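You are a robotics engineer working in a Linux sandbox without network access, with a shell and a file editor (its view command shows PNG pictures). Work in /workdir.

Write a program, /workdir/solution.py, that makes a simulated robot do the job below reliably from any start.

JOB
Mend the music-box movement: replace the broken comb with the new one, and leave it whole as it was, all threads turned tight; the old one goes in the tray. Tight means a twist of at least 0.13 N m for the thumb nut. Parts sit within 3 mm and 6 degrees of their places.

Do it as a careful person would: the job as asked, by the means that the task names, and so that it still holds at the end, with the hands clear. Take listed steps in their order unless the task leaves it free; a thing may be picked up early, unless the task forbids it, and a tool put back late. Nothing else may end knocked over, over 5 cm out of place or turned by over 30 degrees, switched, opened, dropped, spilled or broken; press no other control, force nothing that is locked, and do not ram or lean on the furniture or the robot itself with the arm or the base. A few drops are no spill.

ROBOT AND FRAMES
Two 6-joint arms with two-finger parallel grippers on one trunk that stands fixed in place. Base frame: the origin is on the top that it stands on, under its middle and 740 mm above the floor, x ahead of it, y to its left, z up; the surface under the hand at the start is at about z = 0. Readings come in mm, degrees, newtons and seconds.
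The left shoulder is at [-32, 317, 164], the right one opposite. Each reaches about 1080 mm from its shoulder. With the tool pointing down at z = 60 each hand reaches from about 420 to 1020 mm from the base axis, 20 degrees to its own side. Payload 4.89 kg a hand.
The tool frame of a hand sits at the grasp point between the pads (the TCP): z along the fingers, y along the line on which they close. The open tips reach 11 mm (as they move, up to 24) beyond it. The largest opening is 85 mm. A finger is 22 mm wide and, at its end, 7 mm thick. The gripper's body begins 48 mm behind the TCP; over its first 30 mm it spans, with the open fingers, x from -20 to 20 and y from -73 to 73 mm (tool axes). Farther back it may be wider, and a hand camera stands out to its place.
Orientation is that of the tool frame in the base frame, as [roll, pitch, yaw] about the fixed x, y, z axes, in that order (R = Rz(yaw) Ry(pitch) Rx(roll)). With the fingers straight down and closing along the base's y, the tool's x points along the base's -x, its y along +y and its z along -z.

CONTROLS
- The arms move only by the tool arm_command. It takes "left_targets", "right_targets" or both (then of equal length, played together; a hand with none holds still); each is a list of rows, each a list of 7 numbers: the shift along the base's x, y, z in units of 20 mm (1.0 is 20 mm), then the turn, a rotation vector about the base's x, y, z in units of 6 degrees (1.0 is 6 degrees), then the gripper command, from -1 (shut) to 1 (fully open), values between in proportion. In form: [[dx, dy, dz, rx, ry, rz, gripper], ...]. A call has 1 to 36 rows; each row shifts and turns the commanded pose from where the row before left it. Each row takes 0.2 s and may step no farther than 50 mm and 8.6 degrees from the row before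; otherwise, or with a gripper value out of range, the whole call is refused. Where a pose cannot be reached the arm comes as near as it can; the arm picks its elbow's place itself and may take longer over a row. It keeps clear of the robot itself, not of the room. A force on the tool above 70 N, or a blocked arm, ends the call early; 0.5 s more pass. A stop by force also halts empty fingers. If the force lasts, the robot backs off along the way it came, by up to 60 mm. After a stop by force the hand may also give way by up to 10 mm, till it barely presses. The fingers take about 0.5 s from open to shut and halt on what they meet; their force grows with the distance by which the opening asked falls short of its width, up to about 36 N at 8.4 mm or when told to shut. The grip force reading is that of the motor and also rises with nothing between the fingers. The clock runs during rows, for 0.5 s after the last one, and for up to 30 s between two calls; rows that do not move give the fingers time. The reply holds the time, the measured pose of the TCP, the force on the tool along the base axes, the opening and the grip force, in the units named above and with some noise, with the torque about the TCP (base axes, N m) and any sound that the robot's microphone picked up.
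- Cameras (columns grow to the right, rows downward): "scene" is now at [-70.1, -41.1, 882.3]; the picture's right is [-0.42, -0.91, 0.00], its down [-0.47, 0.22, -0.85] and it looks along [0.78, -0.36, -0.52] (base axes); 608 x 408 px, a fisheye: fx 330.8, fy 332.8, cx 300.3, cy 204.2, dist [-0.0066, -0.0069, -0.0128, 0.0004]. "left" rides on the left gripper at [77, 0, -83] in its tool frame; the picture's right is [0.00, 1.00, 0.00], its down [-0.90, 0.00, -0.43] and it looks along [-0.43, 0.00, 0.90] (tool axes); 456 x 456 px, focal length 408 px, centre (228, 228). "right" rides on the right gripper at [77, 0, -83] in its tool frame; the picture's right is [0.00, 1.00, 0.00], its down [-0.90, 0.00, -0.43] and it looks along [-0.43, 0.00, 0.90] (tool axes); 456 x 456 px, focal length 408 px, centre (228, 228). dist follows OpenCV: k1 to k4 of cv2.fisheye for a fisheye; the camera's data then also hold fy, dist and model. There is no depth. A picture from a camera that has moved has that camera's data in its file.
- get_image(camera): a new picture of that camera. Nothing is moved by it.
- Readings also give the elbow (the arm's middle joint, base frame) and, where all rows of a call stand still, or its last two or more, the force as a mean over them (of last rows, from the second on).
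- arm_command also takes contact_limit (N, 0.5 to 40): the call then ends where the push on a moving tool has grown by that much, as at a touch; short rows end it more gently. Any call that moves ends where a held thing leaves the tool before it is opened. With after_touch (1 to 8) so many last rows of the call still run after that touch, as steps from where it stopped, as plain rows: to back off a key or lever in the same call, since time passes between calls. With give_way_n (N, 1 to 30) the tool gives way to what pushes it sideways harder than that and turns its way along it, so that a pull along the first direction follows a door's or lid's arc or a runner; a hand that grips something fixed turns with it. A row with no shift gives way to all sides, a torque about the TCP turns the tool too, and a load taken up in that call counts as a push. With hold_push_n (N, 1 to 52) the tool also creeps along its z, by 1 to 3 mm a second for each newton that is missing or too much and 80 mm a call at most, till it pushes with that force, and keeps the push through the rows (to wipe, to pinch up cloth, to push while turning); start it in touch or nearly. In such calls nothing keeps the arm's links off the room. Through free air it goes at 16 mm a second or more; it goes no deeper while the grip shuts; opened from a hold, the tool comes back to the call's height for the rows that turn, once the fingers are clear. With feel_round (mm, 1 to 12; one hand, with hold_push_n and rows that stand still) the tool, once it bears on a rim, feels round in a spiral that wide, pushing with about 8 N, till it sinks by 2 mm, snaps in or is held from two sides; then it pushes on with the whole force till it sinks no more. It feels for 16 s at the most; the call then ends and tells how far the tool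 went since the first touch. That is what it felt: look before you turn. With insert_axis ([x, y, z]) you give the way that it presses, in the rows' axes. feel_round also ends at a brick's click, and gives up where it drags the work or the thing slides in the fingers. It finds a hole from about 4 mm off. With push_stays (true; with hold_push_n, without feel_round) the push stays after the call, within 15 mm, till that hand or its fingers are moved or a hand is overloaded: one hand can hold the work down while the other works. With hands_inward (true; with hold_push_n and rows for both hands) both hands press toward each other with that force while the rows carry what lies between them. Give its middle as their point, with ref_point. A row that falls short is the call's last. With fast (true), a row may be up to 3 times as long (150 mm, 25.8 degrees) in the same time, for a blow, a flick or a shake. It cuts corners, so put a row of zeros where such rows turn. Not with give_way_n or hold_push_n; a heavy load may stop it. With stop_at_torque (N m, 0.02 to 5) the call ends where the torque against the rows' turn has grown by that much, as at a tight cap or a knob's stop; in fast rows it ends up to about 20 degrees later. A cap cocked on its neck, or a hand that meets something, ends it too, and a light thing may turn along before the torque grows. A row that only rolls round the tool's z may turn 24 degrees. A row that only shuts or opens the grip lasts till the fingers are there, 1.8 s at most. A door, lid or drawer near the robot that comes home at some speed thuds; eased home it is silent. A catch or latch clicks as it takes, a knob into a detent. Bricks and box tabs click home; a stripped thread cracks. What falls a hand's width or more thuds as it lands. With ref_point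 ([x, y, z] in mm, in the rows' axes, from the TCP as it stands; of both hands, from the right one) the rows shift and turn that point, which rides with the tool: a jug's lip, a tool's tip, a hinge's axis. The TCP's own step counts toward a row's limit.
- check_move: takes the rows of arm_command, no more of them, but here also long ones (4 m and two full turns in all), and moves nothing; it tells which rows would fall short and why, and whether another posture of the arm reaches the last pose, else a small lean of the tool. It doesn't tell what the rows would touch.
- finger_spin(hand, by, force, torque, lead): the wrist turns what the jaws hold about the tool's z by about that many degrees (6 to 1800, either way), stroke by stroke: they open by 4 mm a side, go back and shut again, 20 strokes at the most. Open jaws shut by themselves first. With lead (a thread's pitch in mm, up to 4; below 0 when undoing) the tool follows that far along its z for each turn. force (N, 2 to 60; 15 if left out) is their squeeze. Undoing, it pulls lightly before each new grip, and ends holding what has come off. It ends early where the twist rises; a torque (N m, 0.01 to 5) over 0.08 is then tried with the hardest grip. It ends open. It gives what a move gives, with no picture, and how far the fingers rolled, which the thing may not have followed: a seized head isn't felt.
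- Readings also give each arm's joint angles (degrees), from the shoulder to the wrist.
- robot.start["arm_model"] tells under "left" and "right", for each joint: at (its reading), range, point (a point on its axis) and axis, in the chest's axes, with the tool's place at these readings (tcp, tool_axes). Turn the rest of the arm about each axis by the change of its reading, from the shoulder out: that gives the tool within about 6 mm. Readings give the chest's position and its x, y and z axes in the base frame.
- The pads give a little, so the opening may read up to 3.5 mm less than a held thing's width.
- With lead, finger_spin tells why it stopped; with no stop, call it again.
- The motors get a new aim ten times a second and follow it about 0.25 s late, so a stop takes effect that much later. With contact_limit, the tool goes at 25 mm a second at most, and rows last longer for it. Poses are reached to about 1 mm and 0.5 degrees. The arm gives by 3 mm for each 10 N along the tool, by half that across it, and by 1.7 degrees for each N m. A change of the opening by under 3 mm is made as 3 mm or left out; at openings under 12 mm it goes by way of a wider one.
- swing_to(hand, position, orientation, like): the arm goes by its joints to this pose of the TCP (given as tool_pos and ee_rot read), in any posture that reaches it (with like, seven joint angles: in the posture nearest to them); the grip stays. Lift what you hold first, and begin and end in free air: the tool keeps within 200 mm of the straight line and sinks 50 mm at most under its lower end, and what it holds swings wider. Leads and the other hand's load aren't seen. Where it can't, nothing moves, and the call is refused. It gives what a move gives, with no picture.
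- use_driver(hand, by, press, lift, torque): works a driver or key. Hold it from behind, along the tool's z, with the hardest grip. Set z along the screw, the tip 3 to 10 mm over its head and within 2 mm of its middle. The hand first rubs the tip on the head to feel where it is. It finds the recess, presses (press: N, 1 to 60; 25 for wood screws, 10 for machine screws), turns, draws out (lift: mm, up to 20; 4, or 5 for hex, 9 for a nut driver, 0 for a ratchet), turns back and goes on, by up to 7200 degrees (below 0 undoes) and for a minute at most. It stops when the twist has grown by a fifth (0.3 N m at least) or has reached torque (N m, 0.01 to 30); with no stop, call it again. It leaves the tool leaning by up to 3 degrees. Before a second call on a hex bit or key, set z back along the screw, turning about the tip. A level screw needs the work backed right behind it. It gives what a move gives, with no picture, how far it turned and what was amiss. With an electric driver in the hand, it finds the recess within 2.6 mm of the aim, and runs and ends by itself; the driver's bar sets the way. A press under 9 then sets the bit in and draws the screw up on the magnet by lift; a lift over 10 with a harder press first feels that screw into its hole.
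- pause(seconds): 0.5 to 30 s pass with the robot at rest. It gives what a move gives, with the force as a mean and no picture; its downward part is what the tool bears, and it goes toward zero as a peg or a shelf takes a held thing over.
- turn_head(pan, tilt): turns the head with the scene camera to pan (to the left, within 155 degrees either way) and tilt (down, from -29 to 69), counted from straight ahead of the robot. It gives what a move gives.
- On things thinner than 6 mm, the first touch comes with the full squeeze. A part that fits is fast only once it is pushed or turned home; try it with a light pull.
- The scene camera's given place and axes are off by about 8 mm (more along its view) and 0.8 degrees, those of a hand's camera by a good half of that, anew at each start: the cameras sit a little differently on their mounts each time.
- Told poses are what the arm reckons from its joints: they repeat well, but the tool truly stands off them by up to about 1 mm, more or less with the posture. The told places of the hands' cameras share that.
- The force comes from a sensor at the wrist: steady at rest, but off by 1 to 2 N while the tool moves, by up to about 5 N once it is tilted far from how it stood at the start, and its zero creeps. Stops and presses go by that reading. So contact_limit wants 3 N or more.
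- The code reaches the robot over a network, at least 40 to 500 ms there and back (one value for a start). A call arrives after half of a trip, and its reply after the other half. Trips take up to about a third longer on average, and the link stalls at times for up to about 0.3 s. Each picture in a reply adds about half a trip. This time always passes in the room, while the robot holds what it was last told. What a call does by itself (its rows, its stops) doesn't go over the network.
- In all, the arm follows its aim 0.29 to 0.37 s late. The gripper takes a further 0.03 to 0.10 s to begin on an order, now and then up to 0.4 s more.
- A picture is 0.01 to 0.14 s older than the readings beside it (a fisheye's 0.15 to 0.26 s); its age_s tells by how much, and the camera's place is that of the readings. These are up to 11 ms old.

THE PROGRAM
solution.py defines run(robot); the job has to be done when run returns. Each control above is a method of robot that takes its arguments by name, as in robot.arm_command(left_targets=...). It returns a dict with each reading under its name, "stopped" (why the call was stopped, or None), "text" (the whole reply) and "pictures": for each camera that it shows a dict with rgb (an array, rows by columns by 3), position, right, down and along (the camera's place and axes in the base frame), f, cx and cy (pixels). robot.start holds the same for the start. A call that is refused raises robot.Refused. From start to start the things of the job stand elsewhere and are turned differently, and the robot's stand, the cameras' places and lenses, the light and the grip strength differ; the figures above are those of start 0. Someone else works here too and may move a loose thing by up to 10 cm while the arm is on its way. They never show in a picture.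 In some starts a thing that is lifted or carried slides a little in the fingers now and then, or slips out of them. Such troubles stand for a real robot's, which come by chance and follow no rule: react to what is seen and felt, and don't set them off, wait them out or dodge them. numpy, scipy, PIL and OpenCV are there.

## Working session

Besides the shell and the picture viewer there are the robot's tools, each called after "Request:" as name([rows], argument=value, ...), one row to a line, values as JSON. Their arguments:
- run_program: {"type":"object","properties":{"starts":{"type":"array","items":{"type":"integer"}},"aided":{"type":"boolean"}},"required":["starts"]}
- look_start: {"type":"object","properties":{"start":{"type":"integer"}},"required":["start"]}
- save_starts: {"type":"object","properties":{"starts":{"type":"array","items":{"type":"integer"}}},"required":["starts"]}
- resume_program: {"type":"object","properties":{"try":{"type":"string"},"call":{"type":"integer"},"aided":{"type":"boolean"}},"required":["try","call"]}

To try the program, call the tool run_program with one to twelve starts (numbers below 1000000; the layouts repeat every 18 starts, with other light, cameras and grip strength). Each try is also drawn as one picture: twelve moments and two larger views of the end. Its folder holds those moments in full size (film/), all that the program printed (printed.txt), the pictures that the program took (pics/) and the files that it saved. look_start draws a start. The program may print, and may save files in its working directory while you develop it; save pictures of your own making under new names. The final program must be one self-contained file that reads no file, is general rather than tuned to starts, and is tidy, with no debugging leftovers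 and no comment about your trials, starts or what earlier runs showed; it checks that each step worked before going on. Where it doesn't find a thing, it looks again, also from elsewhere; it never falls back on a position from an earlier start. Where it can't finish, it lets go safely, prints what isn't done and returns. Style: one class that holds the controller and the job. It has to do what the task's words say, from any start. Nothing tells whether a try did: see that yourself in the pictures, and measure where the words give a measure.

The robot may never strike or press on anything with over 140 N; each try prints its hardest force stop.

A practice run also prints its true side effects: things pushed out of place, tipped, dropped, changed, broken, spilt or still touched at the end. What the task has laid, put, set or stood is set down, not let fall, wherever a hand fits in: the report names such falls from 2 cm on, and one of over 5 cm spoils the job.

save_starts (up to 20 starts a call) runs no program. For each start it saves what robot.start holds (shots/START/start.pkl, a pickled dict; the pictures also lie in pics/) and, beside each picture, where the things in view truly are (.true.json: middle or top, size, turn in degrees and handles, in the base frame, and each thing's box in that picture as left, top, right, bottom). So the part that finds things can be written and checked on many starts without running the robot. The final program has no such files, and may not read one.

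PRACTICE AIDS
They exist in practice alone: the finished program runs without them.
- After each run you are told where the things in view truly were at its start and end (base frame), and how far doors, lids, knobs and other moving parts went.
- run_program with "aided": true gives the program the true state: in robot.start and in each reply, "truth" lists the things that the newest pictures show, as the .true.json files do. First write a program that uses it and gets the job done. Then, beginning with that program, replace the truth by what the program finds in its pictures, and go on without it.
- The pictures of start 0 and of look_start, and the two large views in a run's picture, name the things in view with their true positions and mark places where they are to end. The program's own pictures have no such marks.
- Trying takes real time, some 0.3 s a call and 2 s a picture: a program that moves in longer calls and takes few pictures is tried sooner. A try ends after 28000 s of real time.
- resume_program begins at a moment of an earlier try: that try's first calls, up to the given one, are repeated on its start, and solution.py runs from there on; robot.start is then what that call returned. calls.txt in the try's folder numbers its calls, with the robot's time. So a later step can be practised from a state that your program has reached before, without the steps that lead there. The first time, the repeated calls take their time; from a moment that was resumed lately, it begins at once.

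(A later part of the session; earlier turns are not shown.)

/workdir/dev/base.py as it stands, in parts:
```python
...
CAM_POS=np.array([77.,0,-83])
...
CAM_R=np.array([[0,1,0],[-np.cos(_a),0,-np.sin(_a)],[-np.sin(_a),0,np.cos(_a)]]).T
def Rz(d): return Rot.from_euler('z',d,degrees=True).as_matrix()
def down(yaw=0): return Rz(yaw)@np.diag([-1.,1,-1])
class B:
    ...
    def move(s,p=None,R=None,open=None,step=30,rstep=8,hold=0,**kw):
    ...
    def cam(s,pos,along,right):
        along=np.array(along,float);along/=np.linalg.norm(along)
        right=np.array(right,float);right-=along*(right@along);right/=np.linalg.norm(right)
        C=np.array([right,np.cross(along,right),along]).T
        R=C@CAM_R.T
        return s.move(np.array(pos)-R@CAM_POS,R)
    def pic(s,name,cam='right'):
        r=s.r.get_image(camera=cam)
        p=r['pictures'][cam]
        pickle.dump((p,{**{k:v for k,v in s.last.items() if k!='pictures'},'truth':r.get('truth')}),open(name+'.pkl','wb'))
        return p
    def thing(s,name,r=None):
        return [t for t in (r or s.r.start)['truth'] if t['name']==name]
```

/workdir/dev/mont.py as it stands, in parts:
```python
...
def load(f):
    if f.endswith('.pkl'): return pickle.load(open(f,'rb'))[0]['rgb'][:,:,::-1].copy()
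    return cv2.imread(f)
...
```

Request:
run_program(starts=[0])

```text
start 0: the program ran to its end; ended at 133 s after 100 calls; force stops 0; side effects: none; picture: runs/008_start0/film.png
truly, at the start (base frame, mm): music box movement middle [632.0, -435.0, 31.0], turned 23.0 degrees; new comb middle [424.0, -417.0, 16.0], turned -2.0 degrees; clamp bar middle [624.0, -468.0, 48.0], turned 23.0 degrees; dust cover middle [632.0, -435.0, 61.0], turned 23.0 degrees; thumb nut middle [599.0, -478.0, 61.0], turned 23.0 degrees; thumb nut middle [649.0, -458.0, 61.0], turned 23.0 degrees; broken comb middle [620.0, -457.0, 40.0], turned 23.0 degrees; scrap top [925.0, -325.0, 4.0], turned 0.0 degrees; thread stand leaflet middle [380.0, -134.0, 133.0], turned -180.0 degrees; lower mast middle [298.0, 65.0, 62.0], turned -180.0 degrees; comb rest middle [424.0, -419.0, 6.0], turned -2.0 degrees; peg block middle [270.0, 65.0, 11.0], turned -180.0 degrees; blue thread cone middle [265.0, 170.0, 50.0], turned -180.0 degrees; thread stand base middle [450.0, 150.0, 34.0], turned 180.0 degrees; red thread cone middle [150.0, 80.0, 50.0], turned 180.0 degrees; cone cup middle [635.0, 49.0, 6.0], turned 180.0 degrees
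truly, at the end (base frame, mm): music box movement middle [632.0, -435.0, 31.0], turned 23.0 degrees; new comb middle [424.0, -417.0, 16.0], turned -2.0 degrees; clamp bar middle [624.0, -468.0, 48.0], turned 23.0 degrees; dust cover middle [632.0, -435.0, 61.0], turned 23.0 degrees; thumb nut middle [599.0, -478.0, 61.0], turned 23.0 degrees; thumb nut middle [649.0, -458.0, 61.0], turned 23.0 degrees; broken comb middle [620.0, -457.0, 40.0], turned 23.0 degrees; scrap top [925.0, -325.0, 4.0], turned 0.0 degrees; comb rest middle [424.0, -419.0, 6.0], turned -2.0 degrees; thread stand leaflet middle [380.0, -134.0, 133.0], turned -180.0 degrees; lower mast middle [298.0, 65.0, 62.0], turned -180.0 degrees; peg block middle [270.0, 65.0, 11.0], turned -180.0 degrees; blue thread cone middle [265.0, 170.0, 50.0], turned -180.0 degrees; thread stand base middle [450.0, 150.0, 34.0], turned 180.0 degrees; red thread cone middle [150.0, 80.0, 50.0], turned 180.0 degrees; music box leaflet middle [820.0, -119.0, 133.0], turned -2.0 degrees
```

```bash
cd /workdir; python3 - <<'E'
import pickle,numpy as np
L=pickle.load(open('runs/008_start0/L.pkl','rb'))
f=lambda v:','.join(f'{x:.1f}' for x in v)
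g=lambda v:','.join(f'{x:.2f}' for x in v)
for t,c,m,rc,rm,j in L:
    if t[0]=='r': print(t,f'{rc[int(t[1])]:.1f}','|',g(rm),'|',f(m-c))
    else: print(t,f(c),'|',f(m),'|',g(rm) if t[0]!='t' else '')
E
```

```text
0 0.0,0.0,0.0 | 0.4,-0.1,-1.0 | 0.03,0.09,0.00
t0 0.2,0.0,0.0 | 0.3,-0.1,-0.9 | 
t0 0.4,0.0,0.0 | 0.3,-0.1,-1.0 | 
t0 0.6,0.0,0.0 | 0.3,-0.1,-1.0 | 
t0 0.8,0.0,0.0 | 1.1,-0.2,-0.8 | 
t0 1.0,0.0,0.0 | 1.1,-0.2,-0.8 | 
t0 1.2,0.0,0.0 | 1.1,-0.2,-0.8 | 
t0 1.4,0.0,0.0 | 1.1,-0.2,-0.8 | 
t0 1.2,0.0,0.0 | 1.1,-0.2,-0.8 | 
t0 1.0,0.0,0.0 | 1.1,-0.2,-0.8 | 
t0 0.8,0.0,0.0 | 1.1,-0.2,-0.8 | 
t0 0.6,0.0,0.0 | 1.1,-0.2,-0.8 | 
t0 0.4,0.0,0.0 | 0.2,-0.1,-0.7 | 
t0 0.2,0.0,0.0 | 0.1,-0.1,-0.7 | 
t0 0.0,0.0,0.0 | 0.1,-0.1,-0.7 | 
t0 -0.2,0.0,0.0 | 0.1,-0.1,-0.7 | 
t0 -0.4,0.0,0.0 | -0.3,-1.0,-1.0 | 
t0 -0.6,0.0,0.0 | -0.3,-1.0,-0.9 | 
t0 -0.1,0.0,0.0 | -0.3,-1.0,-0.9 | 
t0 0.4,0.0,0.0 | -0.1,0.0,-0.8 | 
t0 -0.1,0.0,0.0 | 0.0,0.1,-0.8 | 
t0 -0.6,0.0,0.0 | -1.1,-0.5,0.0 | 
t0 0.4,0.0,0.0 | 0.1,-0.9,-0.2 | 
t0 -0.6,0.0,0.0 | -0.9,-0.3,-0.3 | 
t1 -0.6,0.2,0.0 | -0.9,-0.3,-0.3 | 
t1 -0.6,0.4,0.0 | -0.9,-0.3,-0.3 | 
t1 -0.6,0.6,0.0 | -0.9,-0.3,-0.3 | 
t1 -0.6,0.8,0.0 | -0.5,0.4,-0.1 | 
t1 -0.6,1.0,0.0 | -0.5,0.4,-0.1 | 
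t1 -0.6,1.2,0.0 | -0.5,0.4,-0.1 | 
t1 -0.6,1.4,0.0 | -0.5,0.4,-0.1 | 
t1 -0.6,1.2,0.0 | -0.5,0.4,-0.1 | 
t1 -0.6,1.0,0.0 | -0.5,0.4,-0.1 | 
t1 -0.6,0.8,0.0 | -0.5,0.4,-0.1 | 
t1 -0.6,0.6,0.0 | -0.5,0.4,-0.1 | 
t1 -0.6,0.4,0.0 | -0.7,-0.5,-0.3 | 
t1 -0.6,0.2,0.0 | -0.6,-0.3,-0.4 | 
t1 -0.6,0.0,0.0 | -0.6,-0.3,-0.4 | 
t1 -0.6,-0.2,0.0 | -0.6,-0.3,-0.4 | 
t1 -0.6,-0.4,0.0 | -0.6,-0.3,-0.4 | 
t1 -0.6,-0.6,0.0 | -1.2,-1.1,-0.2 | 
t1 -0.6,-0.1,0.0 | -0.7,-0.2,-0.2 | 
t1 -0.6,0.4,0.0 | -0.7,-0.2,-0.2 | 
t1 -0.6,-0.1,0.0 | -0.7,-0.2,-0.3 | 
t1 -0.6,-0.6,0.0 | -1.2,-1.4,-0.3 | 
t1 -0.6,0.4,0.0 | -0.8,-0.2,-0.2 | 
t1 -0.6,-0.6,0.0 | -1.1,-1.2,-0.3 | 
r2 0.1 | 0.03,0.09,0.00 | -0.6,-0.5,-0.3
r2 0.2 | 0.03,0.09,0.00 | -0.6,-0.5,-0.3
r2 0.3 | 0.03,0.09,0.40 | -0.6,-0.5,-0.3
r2 0.4 | 0.03,0.09,0.50 | -0.6,-0.5,-0.4
r2 0.5 | 0.03,0.09,0.50 | -0.6,-0.5,-0.4
r2 0.6 | 0.03,0.09,0.50 | -0.6,-0.5,-0.4
r2 0.5 | 0.03,0.09,0.50 | -0.6,-0.5,-0.4
r2 0.4 | 0.03,0.09,0.50 | -0.6,-0.5,-0.4
r2 0.3 | 0.03,0.09,0.50 | -0.6,-0.5,-0.4
r2 0.2 | 0.03,0.09,0.50 | -0.6,-0.5,-0.4
r2 0.1 | 0.03,0.09,0.00 | -0.6,-0.5,-0.4
r2 0.0 | 0.03,0.09,0.00 | -0.6,-0.5,-0.4
r2 -0.1 | 0.03,0.09,0.00 | -0.6,-0.5,-0.4
r2 -0.2 | 0.03,0.09,0.00 | -0.6,-0.5,-0.4
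r2 0.1 | 0.03,0.09,0.00 | -0.6,-0.5,-0.4
r2 -0.2 | 0.03,0.09,0.00 | -0.6,-0.5,-0.4
r2 0.4 | 0.03,0.09,0.40 | -0.6,-0.5,-0.4
r2 -0.2 | 0.03,0.09,-0.10 | -0.6,-0.5,-0.4
r0 0.1 | 0.03,0.09,-0.10 | -0.6,-0.6,-0.4
r0 0.2 | 0.03,0.09,0.00 | -0.6,-0.5,-0.5
r0 0.3 | 0.03,0.09,0.00 | -0.6,-0.5,-0.4
r0 0.4 | 0.47,-0.17,0.00 | -0.6,-0.7,-0.5
r0 0.5 | 0.50,-0.08,0.00 | -0.6,-0.6,-0.5
r0 0.6 | 0.50,-0.08,0.00 | -0.6,-0.6,-0.5
r0 0.5 | 0.50,-0.08,0.00 | -0.6,-0.6,-0.5
r0 0.4 | 0.50,-0.08,0.00 | -0.6,-0.6,-0.5
r0 0.3 | 0.50,-0.08,0.00 | -0.6,-0.6,-0.5
r0 0.2 | 0.50,-0.08,0.00 | -0.6,-0.6,-0.5
r0 0.1 | 0.03,0.09,0.00 | -0.6,-0.6,-0.5
r0 -0.0 | 0.03,0.09,0.00 | -0.6,-0.6,-0.5
r0 -0.1 | 0.03,0.09,0.00 | -0.6,-0.6,-0.5
r0 -0.2 | 0.03,0.09,0.00 | -0.6,-0.6,-0.5
r0 0.1 | 0.03,0.09,0.00 | -0.6,-0.6,-0.5
r0 -0.2 | 0.03,0.09,0.00 | -0.6,-0.6,-0.5
r0 0.4 | 0.47,-0.17,0.00 | -0.5,-0.6,-0.5
r0 -0.2 | 0.03,0.09,-0.10 | -0.6,-0.6,-0.5
up -0.6,-0.6,10.0 | -1.1,-1.2,9.9 | 0.00,0.00,0.00
dn -0.6,-0.6,0.0 | -1.2,-1.3,-0.2 | 0.03,0.09,0.00
up -0.6,-0.6,10.0 | -0.8,-1.2,10.0 | 0.03,0.09,0.00
dn -0.6,-0.6,0.0 | -0.7,-1.4,-0.4 | 0.03,0.09,-0.10
up -0.6,-0.6,10.0 | -0.6,-1.3,9.5 | 0.03,0.09,0.00
dn -0.6,-0.6,0.0 | -1.0,-1.3,-0.5 | 0.03,0.09,0.00
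up -0.6,-0.6,10.0 | -1.0,-1.2,9.7 | 0.03,0.09,0.00
dn -0.6,-0.6,0.0 | -0.7,-1.5,-0.5 | 0.03,0.09,0.00
out 2.4,2.4,0.0 | 1.9,1.8,-0.5 | 0.03,0.09,-0.10
in -0.6,-0.6,0.0 | -0.3,-1.1,-0.6 | 0.13,0.06,0.00
out 2.4,2.4,0.0 | 2.3,2.2,-0.4 | 0.03,0.09,-0.10
in -0.6,-0.6,0.0 | -0.4,-1.5,-0.6 | 0.13,0.06,0.00
out 2.4,2.4,0.0 | 2.1,2.1,-0.7 | 0.03,0.09,-0.10
in -0.6,-0.6,0.0 | -0.6,-1.5,-0.6 | 0.13,0.06,0.00
pause -0.6,-0.6,0.0 | -0.6,-1.4,-0.6 | 0.03,0.09,0.00
pause -0.6,-0.6,0.0 | -0.6,-1.4,-0.6 | 0.03,0.09,0.00
pause -0.6,-0.6,0.0 | -0.6,-1.4,-0.6 | 0.03,0.09,0.00
```

```bash
cd /workdir; cat > dev/ex4.py <<'E'
def run(robot):
    b=B(robot)
    m=b.thing('music box movement')[0]; c=np.array(m['centre']); yaw=m['yaw']
    n=b.thing('new comb')[0]; q=np.array(n['centre']); qy=n['yaw']
    b.move([b.p[0],b.p[1],max(b.p[2],340)])
    b.move([450,-420,340],down(0),open=85)
    for i,x in enumerate((420,640)):
        b.cam([x,-400,500],[0.0,0,-1],[0,1,0]); b.pic(f'sv{i}')
    b.move([740,-380,340],down(0)); b.pic('sv2')
    b.move([c[0],c[1],250],down(yaw)); b.pic('knob250')
    b.move([c[0],c[1],150],down(yaw)); b.pic('knob150')
    b.move([q[0],q[1],200],down(qy))
    for a in (-90,0,90):
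        b.move([q[0],q[1],120],down(qy+a)); b.pic(f'c{a}_120')
        b.move([q[0],q[1],50],step=10); b.pic(f'c{a}_50')
    b.move([q[0],q[1],120],down(qy))
    b.cam([q[0],q[1],170],[0,0,-1],Rz(qy)@[0,1,0]); b.pic('ctop')
    b.move([q[0],q[1],120],down(qy))
    b.move([330,-480,120],down(0))
    for w in (85,60,30):
        b.move(open=w,hold=4); b.pic(f'f{w}')
E
cat dev/base.py dev/ex4.py > solution.py
cat > dev/vis.py <<'E'
import numpy as np, cv2, pickle
from scipy.spatial.transform import Rotation as Rot
from scipy.ndimage import gaussian_filter1d
from scipy.optimize import least_squares
from base import CAM_R,CAM_POS,Rz,down
def load(f):
    p,r=pickle.load(open(f,'rb')); return p,r
def told(p): return np.array(p['position']),Rot.from_matrix(np.array([p['right'],p['down'],p['along']]).T).as_matrix()
def proj(P,C,Rc,f):
    q=(P-C)@Rc
    return q[...,:2]/q[...,2:]*f+227.5
def search(img,px,nr,reach,sign):
    s=np.arange(-reach-3,reach+3.01,.5)
    tg=nr[:,::-1]*[1,-1]
    prof=0
    for k in (-1,0,1):
        pts=((px+k*tg)[:,None]+s[None,:,None]*nr[:,None]).astype(np.float32)
        prof=prof+cv2.remap(img,pts[...,0],pts[...,1],cv2.INTER_LINEAR,borderMode=cv2.BORDER_REPLICATE)/3
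    g=gaussian_filter1d(prof,1.6,axis=1,order=1)*2
    if g.ndim==3: g=np.linalg.norm(g,axis=2)
    else: g=np.where(np.reshape(sign,(-1,1))==0,abs(g),g*np.reshape(sign,(-1,1)))
    i=g[:,6:-6].argmax(1)+6; n=np.arange(len(i))
    a,b,c=g[n,i-1],g[n,i],g[n,i+1]
    off=s[i]+.25*(a-c)/np.minimum(a-2*b+c,-1e-6)
    ok=(b>=a)&(b>=c)&(px.min(1)>3)&(px.max(1)<452)
    return off,np.where(ok,b,0)
def line(a,b,n,out):
    a=np.array(a,float);b=np.array(b,float)
    P=a+np.linspace(0,1,n)[:,None]*(b-a)
    return np.hstack([P,np.tile((b-a)/np.linalg.norm(b-a),(n,1)),np.tile(out,(n,1))])
def ring(c,r,n=24,a0=0,a1=360):
    t=np.radians(np.linspace(a0,a1,n,endpoint=False)); o=np.stack([np.cos(t),np.sin(t),0*t],1)
    return np.hstack([c+r*o,np.stack([-o[:,1],o[:,0],0*t],1),o])
def normals(M,C,Rc,f):
    px=proj(M[:,:3],C,Rc,f); t=proj(M[:,:3]+M[:,3:6]*.1,C,Rc,f)-px; o=proj(M[:,:3]+M[:,6:9]*.1,C,Rc,f)-px
    n=t[:,::-1]*[1,-1]; n/=np.linalg.norm(n,axis=1,keepdims=True)
    return px,n*np.sign((n*o).sum(1))[:,None]
def draw(rgb,pts,sc=2,cols=((0,255,0),(0,0,255),(255,0,0))):
    im=cv2.resize(rgb[:,:,::-1],None,fx=sc,fy=sc,interpolation=cv2.INTER_CUBIC)
    for P,c in zip(pts,cols):
        for u,v in P:
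            if abs(u)<2000 and abs(v)<2000: cv2.circle(im,(int(((u+.5)*sc-.5)*16),int(((v+.5)*sc-.5)*16)),14,c,-1,cv2.LINE_AA,4)
    return im
E
```

```text
(no output)
```

Request:
run_program(starts=[0,1,3,7,15,16], aided=true)

```text
start 0: the program ran to its end; ended at 59 s after 36 calls; force stops 0; side effects: none; picture: runs/009_start0/film.png
truly, at the start (base frame, mm): music box movement middle [632.0, -435.0, 31.0], turned 23.0 degrees; new comb middle [424.0, -417.0, 16.0], turned -2.0 degrees; clamp bar middle [624.0, -468.0, 48.0], turned 23.0 degrees; dust cover middle [632.0, -435.0, 61.0], turned 23.0 degrees; thumb nut middle [599.0, -478.0, 61.0], turned 23.0 degrees; thumb nut middle [649.0, -458.0, 61.0], turned 23.0 degrees; broken comb middle [620.0, -457.0, 40.0], turned 23.0 degrees; scrap top [925.0, -325.0, 4.0], turned 0.0 degrees; thread stand leaflet middle [380.0, -134.0, 133.0], turned -180.0 degrees; lower mast middle [298.0, 65.0, 62.0], turned -180.0 degrees; comb rest middle [424.0, -419.0, 6.0], turned -2.0 degrees; peg block middle [270.0, 65.0, 11.0], turned -180.0 degrees; blue thread cone middle [265.0, 170.0, 50.0], turned -180.0 degrees; thread stand base middle [450.0, 150.0, 34.0], turned 180.0 degrees; red thread cone middle [150.0, 80.0, 50.0], turned 180.0 degrees; cone cup middle [635.0, 49.0, 6.0], turned 180.0 degrees
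truly, at the end (base frame, mm): music box movement middle [632.0, -435.0, 31.0], turned 23.0 degrees; new comb middle [424.0, -417.0, 16.0], turned -2.0 degrees; clamp bar middle [624.0, -468.0, 48.0], turned 23.0 degrees; dust cover middle [632.0, -435.0, 61.0], turned 23.0 degrees; broken comb middle [620.0, -457.0, 40.0], turned 23.0 degrees; scrap top [925.0, -325.0, 4.0], turned 0.0 degrees; thread stand leaflet middle [380.0, -134.0, 133.0], turned -180.0 degrees; lower mast middle [298.0, 65.0, 62.0], turned -180.0 degrees; peg block middle [270.0, 65.0, 11.0], turned -180.0 degrees; blue thread cone middle [265.0, 170.0, 50.0], turned -180.0 degrees; thread stand base middle [450.0, 150.0, 34.0], turned 180.0 degrees; red thread cone middle [150.0, 80.0, 50.0], turned 180.0 degrees; cone cup middle [635.0, 49.0, 6.0], turned 180.0 degrees; yellow thread cone middle [160.0, 180.0, 50.0], turned -180.0 degrees; cone cup middle [630.0, 137.0, 6.0], turned 180.0 degrees

start 1: the program ran to its end; ended at 51 s after 36 calls; force stops 0; side effects: none; picture: runs/009_start1/film.png
truly, at the start (base frame, mm): music box movement middle [583.0, -421.0, 31.0], turned -48.0 degrees; new comb middle [389.0, -414.0, 16.0], turned -34.0 degrees; clamp bar middle [549.0, -425.0, 48.0], turned -48.0 degrees; dust cover middle [583.0, -421.0, 61.0], turned -48.0 degrees; thumb nut middle [531.0, -405.0, 61.0], turned -48.0 degrees; thumb nut middle [567.0, -445.0, 61.0], turned -48.0 degrees; broken comb middle [558.0, -417.0, 40.0], turned -48.0 degrees; scrap top [825.0, -325.0, 4.0], turned 0.0 degrees; music box leaflet middle [716.0, -124.0, 133.0], turned 0.0 degrees; cone holder middle [644.0, 54.0, 20.0], turned 180.0 degrees; cone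 cup middle [535.0, 49.0, 6.0], turned 180.0 degrees; cone holder middle [632.0, 127.0, 20.0], turned 180.0 degrees; cone cup middle [530.0, 137.0, 6.0], turned 180.0 degrees; comb rest middle [389.0, -415.0, 6.0], turned -34.0 degrees; thread stand leaflet middle [280.0, -134.0, 133.0], turned 180.0 degrees; cone holder middle [620.0, 200.0, 20.0], turned 180.0 degrees
truly, at the end (base frame, mm): music box movement middle [583.0, -421.0, 31.0], turned -48.0 degrees; new comb middle [389.0, -414.0, 16.0], turned -34.0 degrees; dust cover middle [583.0, -421.0, 61.0], turned -48.0 degrees; broken comb middle [558.0, -417.0, 40.0], turned -48.0 degrees; scrap top [825.0, -325.0, 4.0], turned 0.0 degrees; comb rest middle [389.0, -415.0, 6.0], turned -34.0 degrees; music box leaflet middle [716.0, -124.0, 133.0], turned 0.0 degrees; cone holder middle [644.0, 54.0, 20.0], turned 180.0 degrees; cone cup middle [535.0, 49.0, 6.0], turned 180.0 degrees; thread stand leaflet middle [280.0, -134.0, 133.0], turned 180.0 degrees; cone holder middle [632.0, 127.0, 20.0], turned 180.0 degrees; cone cup middle [530.0, 137.0, 6.0], turned 180.0 degrees; cone holder middle [620.0, 200.0, 20.0], turned 180.0 degrees; thread guide middle [739.0, 143.0, 11.0], turned -155.0 degrees; cone cup middle [525.0, 225.0, 6.0], turned 180.0 degrees; thread stand base middle [350.0, 150.0, 34.0], turned 180.0 degrees

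start 3: the program ran to its end; ended at 50 s after 36 calls; force stops 0; side effects: none; picture: runs/009_start3/film.png
truly, at the start (base frame, mm): music box movement middle [738.0, -333.0, 31.0], turned -3.0 degrees; new comb middle [515.0, -376.0, 16.0], turned 12.0 degrees; clamp bar middle [716.0, -360.0, 48.0], turned -3.0 degrees; dust cover middle [738.0, -333.0, 61.0], turned -3.0 degrees; thumb nut middle [690.0, -359.0, 61.0], turned -3.0 degrees; thumb nut middle [743.0, -361.0, 61.0], turned -3.0 degrees; broken comb middle [717.0, -348.0, 40.0], turned -3.0 degrees; scrap top [975.0, -325.0, 4.0], turned 0.0 degrees; thread stand leaflet middle [430.0, -134.0, 133.0], turned -180.0 degrees; lower mast middle [348.0, 65.0, 62.0], turned -180.0 degrees; peg block middle [320.0, 65.0, 11.0], turned -180.0 degrees; blue thread cone middle [315.0, 170.0, 50.0], turned -180.0 degrees; red thread cone middle [200.0, 80.0, 50.0], turned 180.0 degrees; thread stand base middle [500.0, 150.0, 34.0], turned 180.0 degrees; yellow thread cone middle [210.0, 180.0, 50.0], turned -180.0 degrees; comb rest middle [515.0, -377.0, 6.0], turned 12.0 degrees
truly, at the end (base frame, mm): music box movement middle [738.0, -333.0, 31.0], turned -3.0 degrees; new comb middle [515.0, -376.0, 16.0], turned 12.0 degrees; dust cover middle [738.0, -333.0, 61.0], turned -3.0 degrees; broken comb middle [717.0, -348.0, 40.0], turned -3.0 degrees; scrap top [975.0, -325.0, 4.0], turned 0.0 degrees; comb rest middle [515.0, -377.0, 6.0], turned 12.0 degrees; thread stand leaflet middle [430.0, -134.0, 133.0], turned -180.0 degrees; lower mast middle [348.0, 65.0, 62.0], turned -180.0 degrees; peg block middle [320.0, 65.0, 11.0], turned -180.0 degrees; blue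 thread cone middle [315.0, 170.0, 50.0], turned -180.0 degrees; red thread cone middle [200.0, 80.0, 50.0], turned 180.0 degrees; tail boom middle [27.0, -245.0, 25.0], turned 0.0 degrees; thread stand base middle [500.0, 150.0, 34.0], turned 180.0 degrees; yellow thread cone middle [210.0, 180.0, 50.0], turned -180.0 degrees; shaft block middle [30.0, -178.0, 15.0], turned 0.0 degrees

start 7: the program ran to its end; ended at 48 s after 36 calls; force stops 0; side effects: none; picture: runs/009_start7/film.png
truly, at the start (base frame, mm): music box movement middle [666.0, -368.0, 31.0], turned -15.0 degrees; new comb middle [435.0, -379.0, 16.0], turned 31.0 degrees; clamp bar middle [639.0, -389.0, 48.0], turned -15.0 degrees; dust cover middle [666.0, -368.0, 61.0], turned -15.0 degrees; thumb nut middle [613.0, -382.0, 61.0], turned -15.0 degrees; thumb nut middle [665.0, -396.0, 61.0], turned -15.0 degrees; broken comb middle [642.0, -378.0, 40.0], turned -15.0 degrees; scrap top [875.0, -325.0, 4.0], turned 0.0 degrees; thread stand leaflet middle [330.0, -134.0, 133.0], turned -180.0 degrees; cone cup middle [585.0, 49.0, 6.0], turned 180.0 degrees; lower mast middle [248.0, 65.0, 62.0], turned -180.0 degrees; comb rest middle [435.0, -380.0, 6.0], turned 31.0 degrees; music box leaflet middle [770.0, -109.0, 133.0], turned 0.0 degrees; thread stand base middle [400.0, 150.0, 34.0], turned 180.0 degrees; cone holder middle [694.0, 54.0, 20.0], turned -180.0 degrees; cone cup middle [580.0, 137.0, 6.0], turned 180.0 degrees
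truly, at the end (base frame, mm): music box movement middle [666.0, -368.0, 31.0], turned -15.0 degrees; new comb middle [435.0, -379.0, 16.0], turned 31.0 degrees; dust cover middle [666.0, -368.0, 61.0], turned -15.0 degrees; broken comb middle [642.0, -378.0, 40.0], turned -15.0 degrees; scrap top [875.0, -325.0, 4.0], turned 0.0 degrees; comb rest middle [435.0, -380.0, 6.0], turned 31.0 degrees; thread stand leaflet middle [330.0, -134.0, 133.0], turned -180.0 degrees; cone cup middle [585.0, 49.0, 6.0], turned 180.0 degrees; lower mast middle [248.0, 65.0, 62.0], turned -180.0 degrees; music box leaflet middle [770.0, -109.0, 133.0], turned 0.0 degrees; thread stand base middle [400.0, 150.0, 34.0], turned 180.0 degrees; cone holder middle [694.0, 54.0, 20.0], turned -180.0 degrees; cone cup middle [580.0, 137.0, 6.0], turned 180.0 degrees; peg block middle [220.0, 65.0, 11.0], turned -180.0 degrees; cone holder middle [682.0, 127.0, 20.0], turned -180.0 degrees; blue thread cone middle [215.0, 170.0, 50.0], turned -180.0 degrees

start 15: the program ran to its end; ended at 45 s after 36 calls; force stops 0; side effects: none; picture: runs/009_start15/film.png
truly, at the start (base frame, mm): music box movement middle [734.0, -381.0, 31.0], turned -41.0 degrees; new comb middle [514.0, -352.0, 16.0], turned -2.0 degrees; clamp bar middle [701.0, -389.0, 48.0], turned -41.0 degrees; dust cover middle [734.0, -381.0, 61.0], turned -41.0 degrees; thumb nut middle [680.0, -372.0, 61.0], turned -41.0 degrees; thumb nut middle [721.0, -407.0, 61.0], turned -41.0 degrees; broken comb middle [708.0, -381.0, 40.0], turned -41.0 degrees; scrap top [975.0, -275.0, 4.0], turned 0.0 degrees; thread stand leaflet middle [430.0, -84.0, 133.0], turned -180.0 degrees;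 lower mast middle [348.0, 115.0, 62.0], turned -180.0 degrees; peg block middle [320.0, 115.0, 11.0], turned -180.0 degrees; comb rest middle [514.0, -354.0, 6.0], turned -2.0 degrees; thread stand base middle [500.0, 200.0, 34.0], turned 180.0 degrees; cone cup middle [685.0, 99.0, 6.0], turned 180.0 degrees; blue thread cone middle [315.0, 220.0, 50.0], turned -180.0 degrees; red thread cone middle [200.0, 130.0, 50.0], turned 180.0 degrees
truly, at the end (base frame, mm): music box movement middle [734.0, -381.0, 31.0], turned -41.0 degrees; new comb middle [514.0, -352.0, 16.0], turned -2.0 degrees; dust cover middle [734.0, -381.0, 61.0], turned -41.0 degrees; broken comb middle [708.0, -381.0, 40.0], turned -41.0 degrees; scrap top [975.0, -275.0, 4.0], turned 0.0 degrees; thread stand leaflet middle [430.0, -84.0, 133.0], turned -180.0 degrees; lower mast middle [348.0, 115.0, 62.0], turned -180.0 degrees; peg block middle [320.0, 115.0, 11.0], turned -180.0 degrees; thread stand base middle [500.0, 200.0, 34.0], turned 180.0 degrees; cone cup middle [685.0, 99.0, 6.0], turned 180.0 degrees; blue thread cone middle [315.0, 220.0, 50.0], turned -180.0 degrees; red thread cone middle [200.0, 130.0, 50.0], turned 180.0 degrees; cone cup middle [680.0, 187.0, 6.0], turned 180.0 degrees; tail boom middle [27.0, -195.0, 25.0], turned 0.0 degrees; cone holder middle [794.0, 104.0, 20.0], turned -180.0 degrees; music box leaflet middle [867.0, -73.0, 133.0], turned 1.0 degrees

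start 16: the program ran to its end; ended at 45 s after 36 calls; force stops 0; side effects: none; picture: runs/009_start16/film.png
truly, at the start (base frame, mm): music box movement middle [645.0, -386.0, 31.0], turned 41.0 degrees; new comb middle [416.0, -383.0, 16.0], turned 40.0 degrees; clamp bar middle [649.0, -420.0, 48.0], turned 41.0 degrees; dust cover middle [645.0, -386.0, 61.0], turned 41.0 degrees; thumb nut middle [628.0, -438.0, 61.0], turned 41.0 degrees; thumb nut middle [669.0, -402.0, 61.0], turned 41.0 degrees; broken comb middle [641.0, -411.0, 40.0], turned 41.0 degrees; scrap top [925.0, -275.0, 4.0], turned 0.0 degrees; thread stand leaflet middle [380.0, -84.0, 133.0], turned -180.0 degrees; lower mast middle [298.0, 115.0, 62.0], turned -180.0 degrees; peg block middle [270.0, 115.0, 11.0], turned -180.0 degrees; blue thread cone middle [265.0, 220.0, 50.0], turned -180.0 degrees; thread stand base middle [450.0, 200.0, 34.0], turned 180.0 degrees; red thread cone middle [150.0, 130.0, 50.0], turned 180.0 degrees; comb rest middle [417.0, -384.0, 6.0], turned 40.0 degrees; cone cup middle [635.0, 99.0, 6.0], turned 180.0 degrees
truly, at the end (base frame, mm): music box movement middle [645.0, -386.0, 31.0], turned 41.0 degrees; new comb middle [416.0, -383.0, 16.0], turned 40.0 degrees; dust cover middle [645.0, -386.0, 61.0], turned 41.0 degrees; broken comb middle [641.0, -411.0, 40.0], turned 41.0 degrees; scrap top [925.0, -275.0, 4.0], turned 0.0 degrees; comb rest middle [417.0, -384.0, 6.0], turned 40.0 degrees; thread stand leaflet middle [380.0, -84.0, 133.0], turned -180.0 degrees; lower mast middle [298.0, 115.0, 62.0], turned -180.0 degrees; peg block middle [270.0, 115.0, 11.0], turned -180.0 degrees; blue thread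 cone middle [265.0, 220.0, 50.0], turned -180.0 degrees; thread stand base middle [450.0, 200.0, 34.0], turned 180.0 degrees; red thread cone middle [150.0, 130.0, 50.0], turned 180.0 degrees; cone cup middle [635.0, 99.0, 6.0], turned 180.0 degrees
```

```bash
cd /workdir; grep -l SHORT runs/009*/printed.txt; cat > dev/fit1.py <<'E'
import sys,glob; sys.path.insert(0,'/workdir/dev')
from vis import *
def fingers(w,g,tip,tilt=0):
    d0,t,e2,top,ax=g
    out=[]
    for s in (-1,1):
        h=w/2+d0
        L=[line([11,s*(h+t),tip-4],[11,s*(h+t),tip-11],8,[0,s,0]),
           line([11-e2,s*(h+2),tip-e2],[11-e2,s*(h+t-1.5),tip-e2],8,[0,0,1]),
           line([6,s*h,tip+ax],[-6,s*h,tip+ax],12,[0,-s,0]),
           line([-11,s*h,tip-6],[-11,s*h,tip-34],28,[0,-s,0])]
        if w<70: L.append(line([-11,s*(h+.6),tip-top],[-11,s*(h+1.2),tip-top],3,[0,0,-1]))
        M=np.vstack(L); M[:,1]+=s*tilt*(M[:,2]-tip)/30
        out.append(M)
    return np.vstack(out)
def camof(x): return CAM_POS+x[:3],CAM_R@Rot.from_rotvec(x[3:6],degrees=True).as_matrix()
W={85:0,60:1,30:2}
G0=np.array([0,7.5,.6,37.5,0, 11.3,19.1,23.9, 0,0,0])
def model(w,k,G): return fingers(w,G[:5],G[5+k],G[8+k])
def coarse(img,M,f):
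    gx=cv2.Sobel(cv2.GaussianBlur(img,(0,0),2),cv2.CV_32F,1,0)/8; gy=cv2.Sobel(cv2.GaussianBlur(img,(0,0),2),cv2.CV_32F,0,1)/8
    px,nr=normals(M,CAM_POS,CAM_R,f)
    D=np.stack(np.meshgrid(np.arange(-12,12.1,.75),np.arange(-12,12.1,.75),np.arange(-12,12.1,2)),-1).reshape(-1,3)@CAM_R.T
    q=proj(M[None,:,:3]-D[:,None],CAM_POS,CAM_R,f).astype(np.float32)
    sc=np.clip(cv2.remap(gx,q,None,cv2.INTER_LINEAR)*nr[:,0]+cv2.remap(gy,q,None,cv2.INTER_LINEAR)*nr[:,1],0,None)
    return D[np.sqrt(sc).sum(1).argmax()]
def getdata(dirs):
    data=[]
    for d in dirs:
        V=[]
        for w,k in W.items():
            p,r=load(f'{d}/f{w}.pkl'); V.append((p,r.get('right_opening',{85:85.1,60:60.5,30:30.4}[w]),k,p['rgb'][...,0].astype(np.float32)))
        data.append(V)
    return data
def measure(V,x,G,reach):
    obs=[]
    for p,w,k,img in V:
        px,nr=normals(model(w,k,G),*camof(x),p['f']); off,st=search(img,px,nr,reach,1)
        obs.append((px+off[:,None]*nr,nr,(st>3)*1.))
    return obs
def resid(V,obs,x,G):
    return np.concatenate([((proj(model(w,k,G)[:,:3],*camof(x),p['f'])-q)*nr).sum(1)*wt for (p,w,k,img),(q,nr,wt) in zip(V,obs)])
if __name__=='__main__':
    dirs=sorted(glob.glob('runs/009_*'))+[f'runs/006_start{s}' for s in (4,11,13)]
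    data=getdata(dirs); G=G0.copy()
    X=np.array([[*coarse(V[1][3],model(V[1][1],1,G),V[1][0]['f']),0,0,0] for V in data])
    free=[0,1,2,3,4,6,7,8,9,10]
    for it,reach in enumerate((5,4,3,2,2)):
        obs=[measure(V,x,G,reach) for V,x in zip(data,X)]
        def f(v):
            g=G.copy(); g[free]=v[:len(free)]; Xs=v[len(free):].reshape(-1,6)
            return np.concatenate([resid(V,o,x,g) for V,o,x in zip(data,obs,Xs)]+[(g-G0)*.1,(Xs[:,3:]/.45*.5).ravel()])
        r=least_squares(f,np.r_[G[free],X.ravel()],loss='soft_l1',f_scale=.3,max_nfev=8); G[free]=r.x[:len(free)]; X=r.x[len(free):].reshape(-1,6)
        print(np.round(G,2),np.median(abs(r.fun)).round(3))
    for d,V,o,x in zip(dirs,data,obs,X): print(d,np.round(x,2),np.std(resid(V,o,x,G)).round(2))
    pickle.dump((dirs,G,X),open('dev/fit1.pkl','wb'))
    cv2.imwrite('pics/a.png',np.vstack([draw(p['rgb'],[proj(model(w,k,G)[:,:3],*camof(X[2]),p['f'])],3)[780:] for p,w,k,img in data[2][:2]]))
E
time python3 dev/fit1.py
```

```text
[ 0.09  6.59  1.32 37.18  0.27 11.3  19.34 24.12 -0.44 -0.05 -0.04] 0.28
[-1.000e-02  6.460e+00  1.500e+00  3.735e+01 -1.300e-01  1.130e+01
  1.935e+01  2.399e+01 -2.200e-01  3.000e-02 -4.000e-02] 0.12
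[ 3.000e-02  6.430e+00  1.700e+00  3.806e+01 -4.600e-01  1.130e+01
  1.952e+01  2.425e+01  2.000e-02  1.600e-01  4.000e-02] 0.101
[ 3.000e-02  6.410e+00  1.720e+00  3.812e+01 -5.300e-01  1.130e+01
  1.952e+01  2.425e+01  2.000e-02  1.600e-01  4.000e-02] 0.1
[ 3.000e-02  6.410e+00  1.720e+00  3.812e+01 -5.200e-01  1.130e+01
  1.952e+01  2.425e+01  2.000e-02  1.600e-01  4.000e-02] 0.101
runs/009_start0 [-4.01  3.87  3.66  0.32 -0.04 -0.19] 0.31
runs/009_start1 [-4.71 -2.26  3.39  0.61  0.03 -0.11] 0.25
runs/009_start15 [ 0.07 -1.91 -0.71  0.33 -0.18 -0.43] 0.22
runs/009_start16 [-1.9  -2.34  0.23  0.99  0.23  0.36] 0.28
runs/009_start3 [ 2.57 -3.14  4.34  0.79  0.35 -0.84] 0.17
runs/009_start7 [-1.25 -1.46  1.45  0.15  0.31  0.02] 0.24
runs/006_start4 [-5.03  1.35 -3.5   0.29 -0.3   0.36] 0.21
runs/006_start11 [-3.87 -2.   -4.81  0.77 -0.55  0.11] 0.21
runs/006_start13 [-3.52 -2.71  5.36  0.91 -0.17 -0.68] 0.18
real	0m12.250s
user	0m13.929s
sys	0m0.403s
```

View /workdir/pics/a.png

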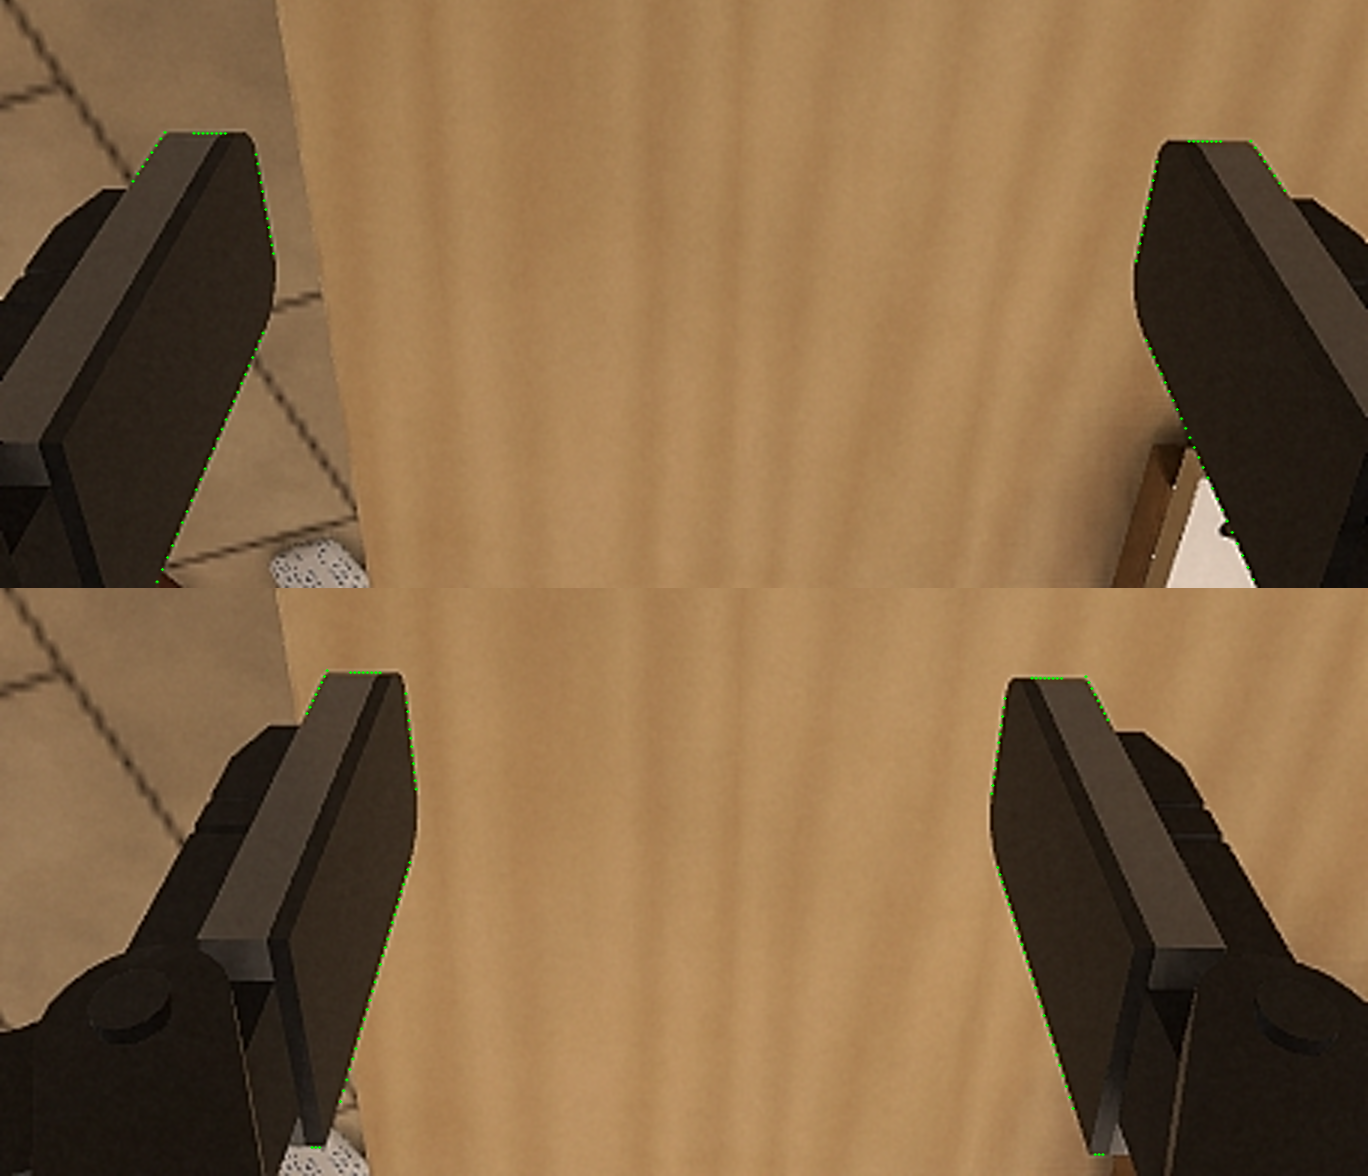

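```bash
cd /workdir; cat > dev/fit2.py <<'E'
import sys,glob,json; sys.path.insert(0,'/workdir/dev')
from fit1 import *
np.set_printoptions(suppress=True,linewidth=200)
def comb(D):
    L,yb,yt,hx,r=D
    return np.vstack([line([-L/2,yb+2,0],[-L/2,yt-2,0],20,[-1,0,0]),line([L/2,yb+2,0],[L/2,yt-2,0],20,[1,0,0]),
        line([-L/2+2,yb,0],[L/2-2,yb,0],30,[0,-1,0]),line([-L/2+2,yt,0],[L/2-2,yt,0],30,[0,1,0]),
        ring([-hx,0,0],r,16)*[1,1,1,1,1,1,-1,-1,1],ring([hx,0,0],r,16)*[1,1,1,1,1,1,-1,-1,1]])
def place(M,q):
    R=Rz(q[3]); return np.hstack([M[:,:3]@R.T+q[:3],M[:,3:6]@R.T,M[:,6:9]@R.T])
def toolposes(d,names):
    P=[load(f'{d}/{n}.pkl') for n in names]
    Rs=[told(p)[1]@CAM_R.T for p,r in P]
    offs=np.array([R.T@(p['position']-r['right_tool_pos']) for R,(p,r) in zip(Rs,P)]); off=np.median(offs,0)
    return [(p,p['position']-R@off,R) for R,(p,r) in zip(Rs,P)],off,offs.std(0)
def wc(t,R,x):
    c,Q=camof(x); return t+R@c,R@Q
if __name__=='__main__':
    dirs,G,X=pickle.load(open('dev/fit1.pkl','rb')); dirs=dirs[:6]; X=X[:6]
    data=getdata(dirs)
    names=[f'c{a}_{z}' for a in (-90,0,90) for z in (120,50)]+['ctop']
    TV=[];Q=[]
    for d in dirs:
        v,off,sd=toolposes(d,names); TV.append(v)
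        p,r=load(f'{d}/c0_50.pkl'); R=Rot.from_euler('xyz',r['right_ee_rot'],degrees=True).as_matrix()
        print(d,off.round(2),sd.round(2),Rot.from_matrix(R.T@v[3][2]).as_rotvec(degrees=True).round(2))
        t=[t for t in r['truth'] if t['name']=='new comb'][0]
        Q.append([*(np.array(t['centre'])+Rz(t['yaw'])@[0,-11.5,4]),t['yaw']])
    Q=np.array(Q); Q0=Q.copy(); D=np.array([84,-11,34,27,3.25]); fs=1.
    free=[0,1,2,3,4,5,6,7,8,9,10]; n=len(dirs)
    wf=float(sys.argv[1])
    for it,reach in enumerate((7,4,3,2)):
        obs=[measure(V,x,G,2) for V,x in zip(data,X)] if it==0 else obs
        co=[]
        for v,x,q in zip(TV,X,Q):
            o=[]
            for p,t,R in v:
                px,nr=normals(place(comb(D),q),*wc(t,R,x),p['f']); off,st=search(p['rgb'][...,2].astype(np.float32),px,nr,reach,-1)
                o.append((px+off[:,None]*nr,nr,(st>3)*1.))
            co.append(o)
        def un(v):
            g=G.copy(); g[free]=v[:11]; return g,v[11:16],v[16:16+6*n].reshape(n,6),v[16+6*n:].reshape(n,4)
        def cres(v,o,x,q,D): 
            M=place(comb(D),q)[:,:3]
            return [((proj(M,*wc(t,R,x),p['f'])-m)*nr).sum(1)*wt for (p,t,R),(m,nr,wt) in zip(v,o)]
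        def f(v):
            g,Dd,Xs,Qs=un(v)
            return np.concatenate([resid(V,o,x,g)*wf for V,o,x in zip(data,obs,Xs)]+[np.concatenate(cres(a,o,x,q,Dd)) for a,o,x,q in zip(TV,co,Xs,Qs)]+[(g-G0)*.01])
        r=least_squares(f,np.r_[G[free],D,X.ravel(),Q.ravel()],loss='soft_l1',f_scale=.3,max_nfev=6); G,D,X,Q=un(r.x)
    print(G.round(2),D.round(2))
    for i,d in enumerate(dirs): print(d,X[i].round(2),(Q[i]-Q0[i]).round(2),np.std(resid(data[i],obs[i],X[i],G)).round(2),[float(np.median(abs(c)).round(2)) for c in cres(TV[i],co[i],X[i],Q[i],D)])
    pickle.dump((dirs,G,X,D),open(f'dev/fit2_{wf}.pkl','wb'))
E
python3 dev/fit2.py 0.01; python3 dev/fit2.py 1 | tail -7
```

```text
runs/009_start0 [ 76.24  -0.4  -82.8 ] [1.22 1.92 0.38] [ 0.13 -0.05 -0.02]
runs/009_start1 [ 76.34   0.53 -82.84] [0.92 1.37 0.34] [-0.04  0.14 -0.03]
runs/009_start15 [ 77.26  -0.44 -82.69] [1.05 1.6  0.41] [ 0.03  0.02 -0.06]
runs/009_start16 [ 76.56   0.68 -82.83] [0.98 0.73 0.16] [ 0.07  0.11 -0.07]
runs/009_start3 [ 77.68  -0.61 -82.82] [1.2  1.05 0.26] [ 0.04  0.08 -0.05]
runs/009_start7 [ 76.03  -1.19 -83.01] [1.02 1.13 0.18] [0.12 0.03 0.03]
[ 0.02  6.41  1.73 38.12 -0.52 11.3  19.52 24.25  0.03  0.16  0.04] [ 83.58 -10.88  34.19  27.     3.05]
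runs/009_start0 [-4.31  4.06  3.81  0.02 -0.22  0.18] [ 2.13 -0.9  -0.14  0.13] 1.98 [0.05, 0.05, 0.19, 0.14, 0.14, 0.24, 0.15]
runs/009_start1 [-3.91 -2.47  3.82  0.33 -0.05  0.14] [ 0.88 -0.67 -0.13  0.02] 1.92 [0.0, 0.0, 0.38, 0.16, 0.1, 0.24, 0.27]
runs/009_start15 [-0.03 -1.62 -0.2   0.07  0.05 -0.47] [-0.16 -0.24  0.27  0.06] 2.52 [0.0, 0.0, 0.18, 0.26, 0.04, 0.2, 0.42]
runs/009_start16 [-1.8  -2.06  0.7   0.67  0.34  0.08] [-0.41  1.04 -0.17  0.04] 2.29 [0.28, 0.63, 0.28, 0.17, 0.21, 0.35, 0.25]
runs/009_start3 [ 3.7  -3.34  5.24  0.3   0.18 -0.9 ] [-0.25 -1.8   0.18 -0.4 ] 1.68 [0.25, 0.41, 0.25, 0.28, 0.26, 0.18, 0.44]
runs/009_start7 [-1.13 -1.99  1.78 -0.3   0.13  0.66] [ 0.92 -0.36 -0.19 -0.19] 4.52 [0.27, 0.3, 0.29, 0.26, 0.49, 0.51, 0.21]
[-0.08  6.35 -0.76 31.45  5.6   5.76 13.52 18.09  0.    0.09 -0.05] [ 83.5  -10.91  34.13  26.95   3.07]
runs/009_start0 [-3.65  4.18  5.18 -0.22 -0.25 -0.22] [ 2.1  -0.86 -1.32  0.44] 0.43 [0.27, 0.29, 0.19, 0.49, 0.2, 0.42, 0.45]
runs/009_start1 [-4.11 -2.48  4.86 -0.02  0.26  0.06] [ 2.22 -0.42 -0.6   0.12] 0.54 [0.34, 0.2, 0.12, 0.56, 0.35, 0.45, 0.36]
runs/009_start15 [-0.17 -1.86 -0.17  0.42 -0.28 -0.56] [-1.45 -1.33  0.48  0.01] 0.42 [0.16, 0.74, 0.43, 0.55, 0.32, 0.93, 0.55]
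runs/009_start16 [-1.57 -2.57  1.61  0.56  0.47  0.52] [-0.48  0.85 -0.72 -0.38] 0.56 [0.4, 0.56, 0.18, 0.61, 0.42, 0.45, 0.23]
runs/009_start3 [ 3.01 -2.39  5.13  0.44 -0.09 -0.91] [-0.26 -1.65  0.56 -0.44] 0.56 [0.21, 0.44, 0.27, 0.68, 0.35, 0.59, 0.4]
runs/009_start7 [-0.86 -1.24  3.01 -0.46 -0.08 -0.44] [ 0.94 -0.27 -1.29  0.82] 1.08 [0.56, 0.78, 0.24, 1.4, 0.31, 0.59, 0.58]
```

```bash
cd /workdir; cat > dev/t1.py <<'E'
from fit2 import *
for d in ('runs/009_start0','runs/009_start7'):
  for n in ['sv0','sv2','knob150']+[f'c{a}_{z}' for a in (-90,0,90) for z in (120,50)]+['ctop','f85','f60','f30']:
    p,r=load(f'{d}/{n}.pkl'); R=Rot.from_euler('xyz',r['right_ee_rot'],degrees=True).as_matrix()
    C,Rc=told(p)
    print(n,(C-r['right_tool_pos']-R@CAM_POS).round(2),Rot.from_matrix(Rc@CAM_R.T@R.T).as_rotvec(degrees=True).round(2),p['age_s'])
E
python3 dev/t1.py
```

```text
sv0 [ 2.45 -0.65 -0.  ] [ 0.01  0.01 -0.04] 0.04
sv2 [ 1.81 -0.43 -0.47] [-0.08 -0.19  0.02] 0.042
knob150 [ 2.1  -0.4  -0.03] [-0.09 -0.01 -0.05] 0.027
c-90_120 [ 2.18 -0.85 -0.3 ] [ 0.01 -0.13  0.14] 0.039
c-90_50 [ 1.95 -0.66 -0.4 ] [ 0.01 -0.14 -0.04] 0.05
c0_120 [ 2.55 -0.33 -0.23] [-0.01 -0.03 -0.06] 0.036
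c0_50 [ 2.35 -0.62 -0.13] [-0.13 -0.05  0.02] 0.02
c90_120 [ 2.64 -0.41 -0.37] [-0.08 -0.1  -0.02] 0.053
c90_50 [ 2.34 -0.36  0.07] [-0.19 -0.1  -0.04] 0.037
ctop [ 1.95 -0.42 -0.28] [-0.02 -0.12 -0.06] 0.028
f85 [ 2.61 -0.77 -0.37] [-0.04 -0.03 -0.05] 0.045
f60 [ 2.61 -0.77 -0.37] [-0.04 -0.04 -0.05] 0.047
f30 [ 2.61 -0.77 -0.37] [-0.04 -0.03 -0.05] 0.028
sv0 [1.67 0.16 0.44] [-0.04  0.09 -0.  ] 0.112
sv2 [ 1.5  -0.16 -0.4 ] [-0.08 -0.13 -0.01] 0.111
knob150 [ 1.78 -0.43 -0.1 ] [-0.02 -0.03  0.  ] 0.124
c-90_120 [ 1.72 -0.54  0.24] [0.   0.04 0.07] 0.109
c-90_50 [ 1.63 -0.47  0.04] [0.02 0.01 0.02] 0.113
c0_120 [ 1.51 -0.35  0.17] [-0.09  0.08 -0.05] 0.098
c0_50 [ 1.58 -0.42 -0.06] [-0.12 -0.03 -0.03] 0.098
c90_120 [ 1.56 -0.24 -0.17] [-0.09 -0.01 -0.1 ] 0.126
c90_50 [ 1.39 -0.15  0.27] [-0.12 -0.15  0.03] 0.107
ctop [ 1.58 -0.63 -0.12] [ 0.01  0.01 -0.06] 0.122
f85 [ 1.54 -0.39 -0.06] [-0.01 -0.    0.02] 0.109
f60 [ 1.54 -0.39 -0.06] [-0.01 -0.    0.02] 0.121
f30 [ 1.54 -0.39 -0.06] [-0.01 -0.    0.02] 0.101
```

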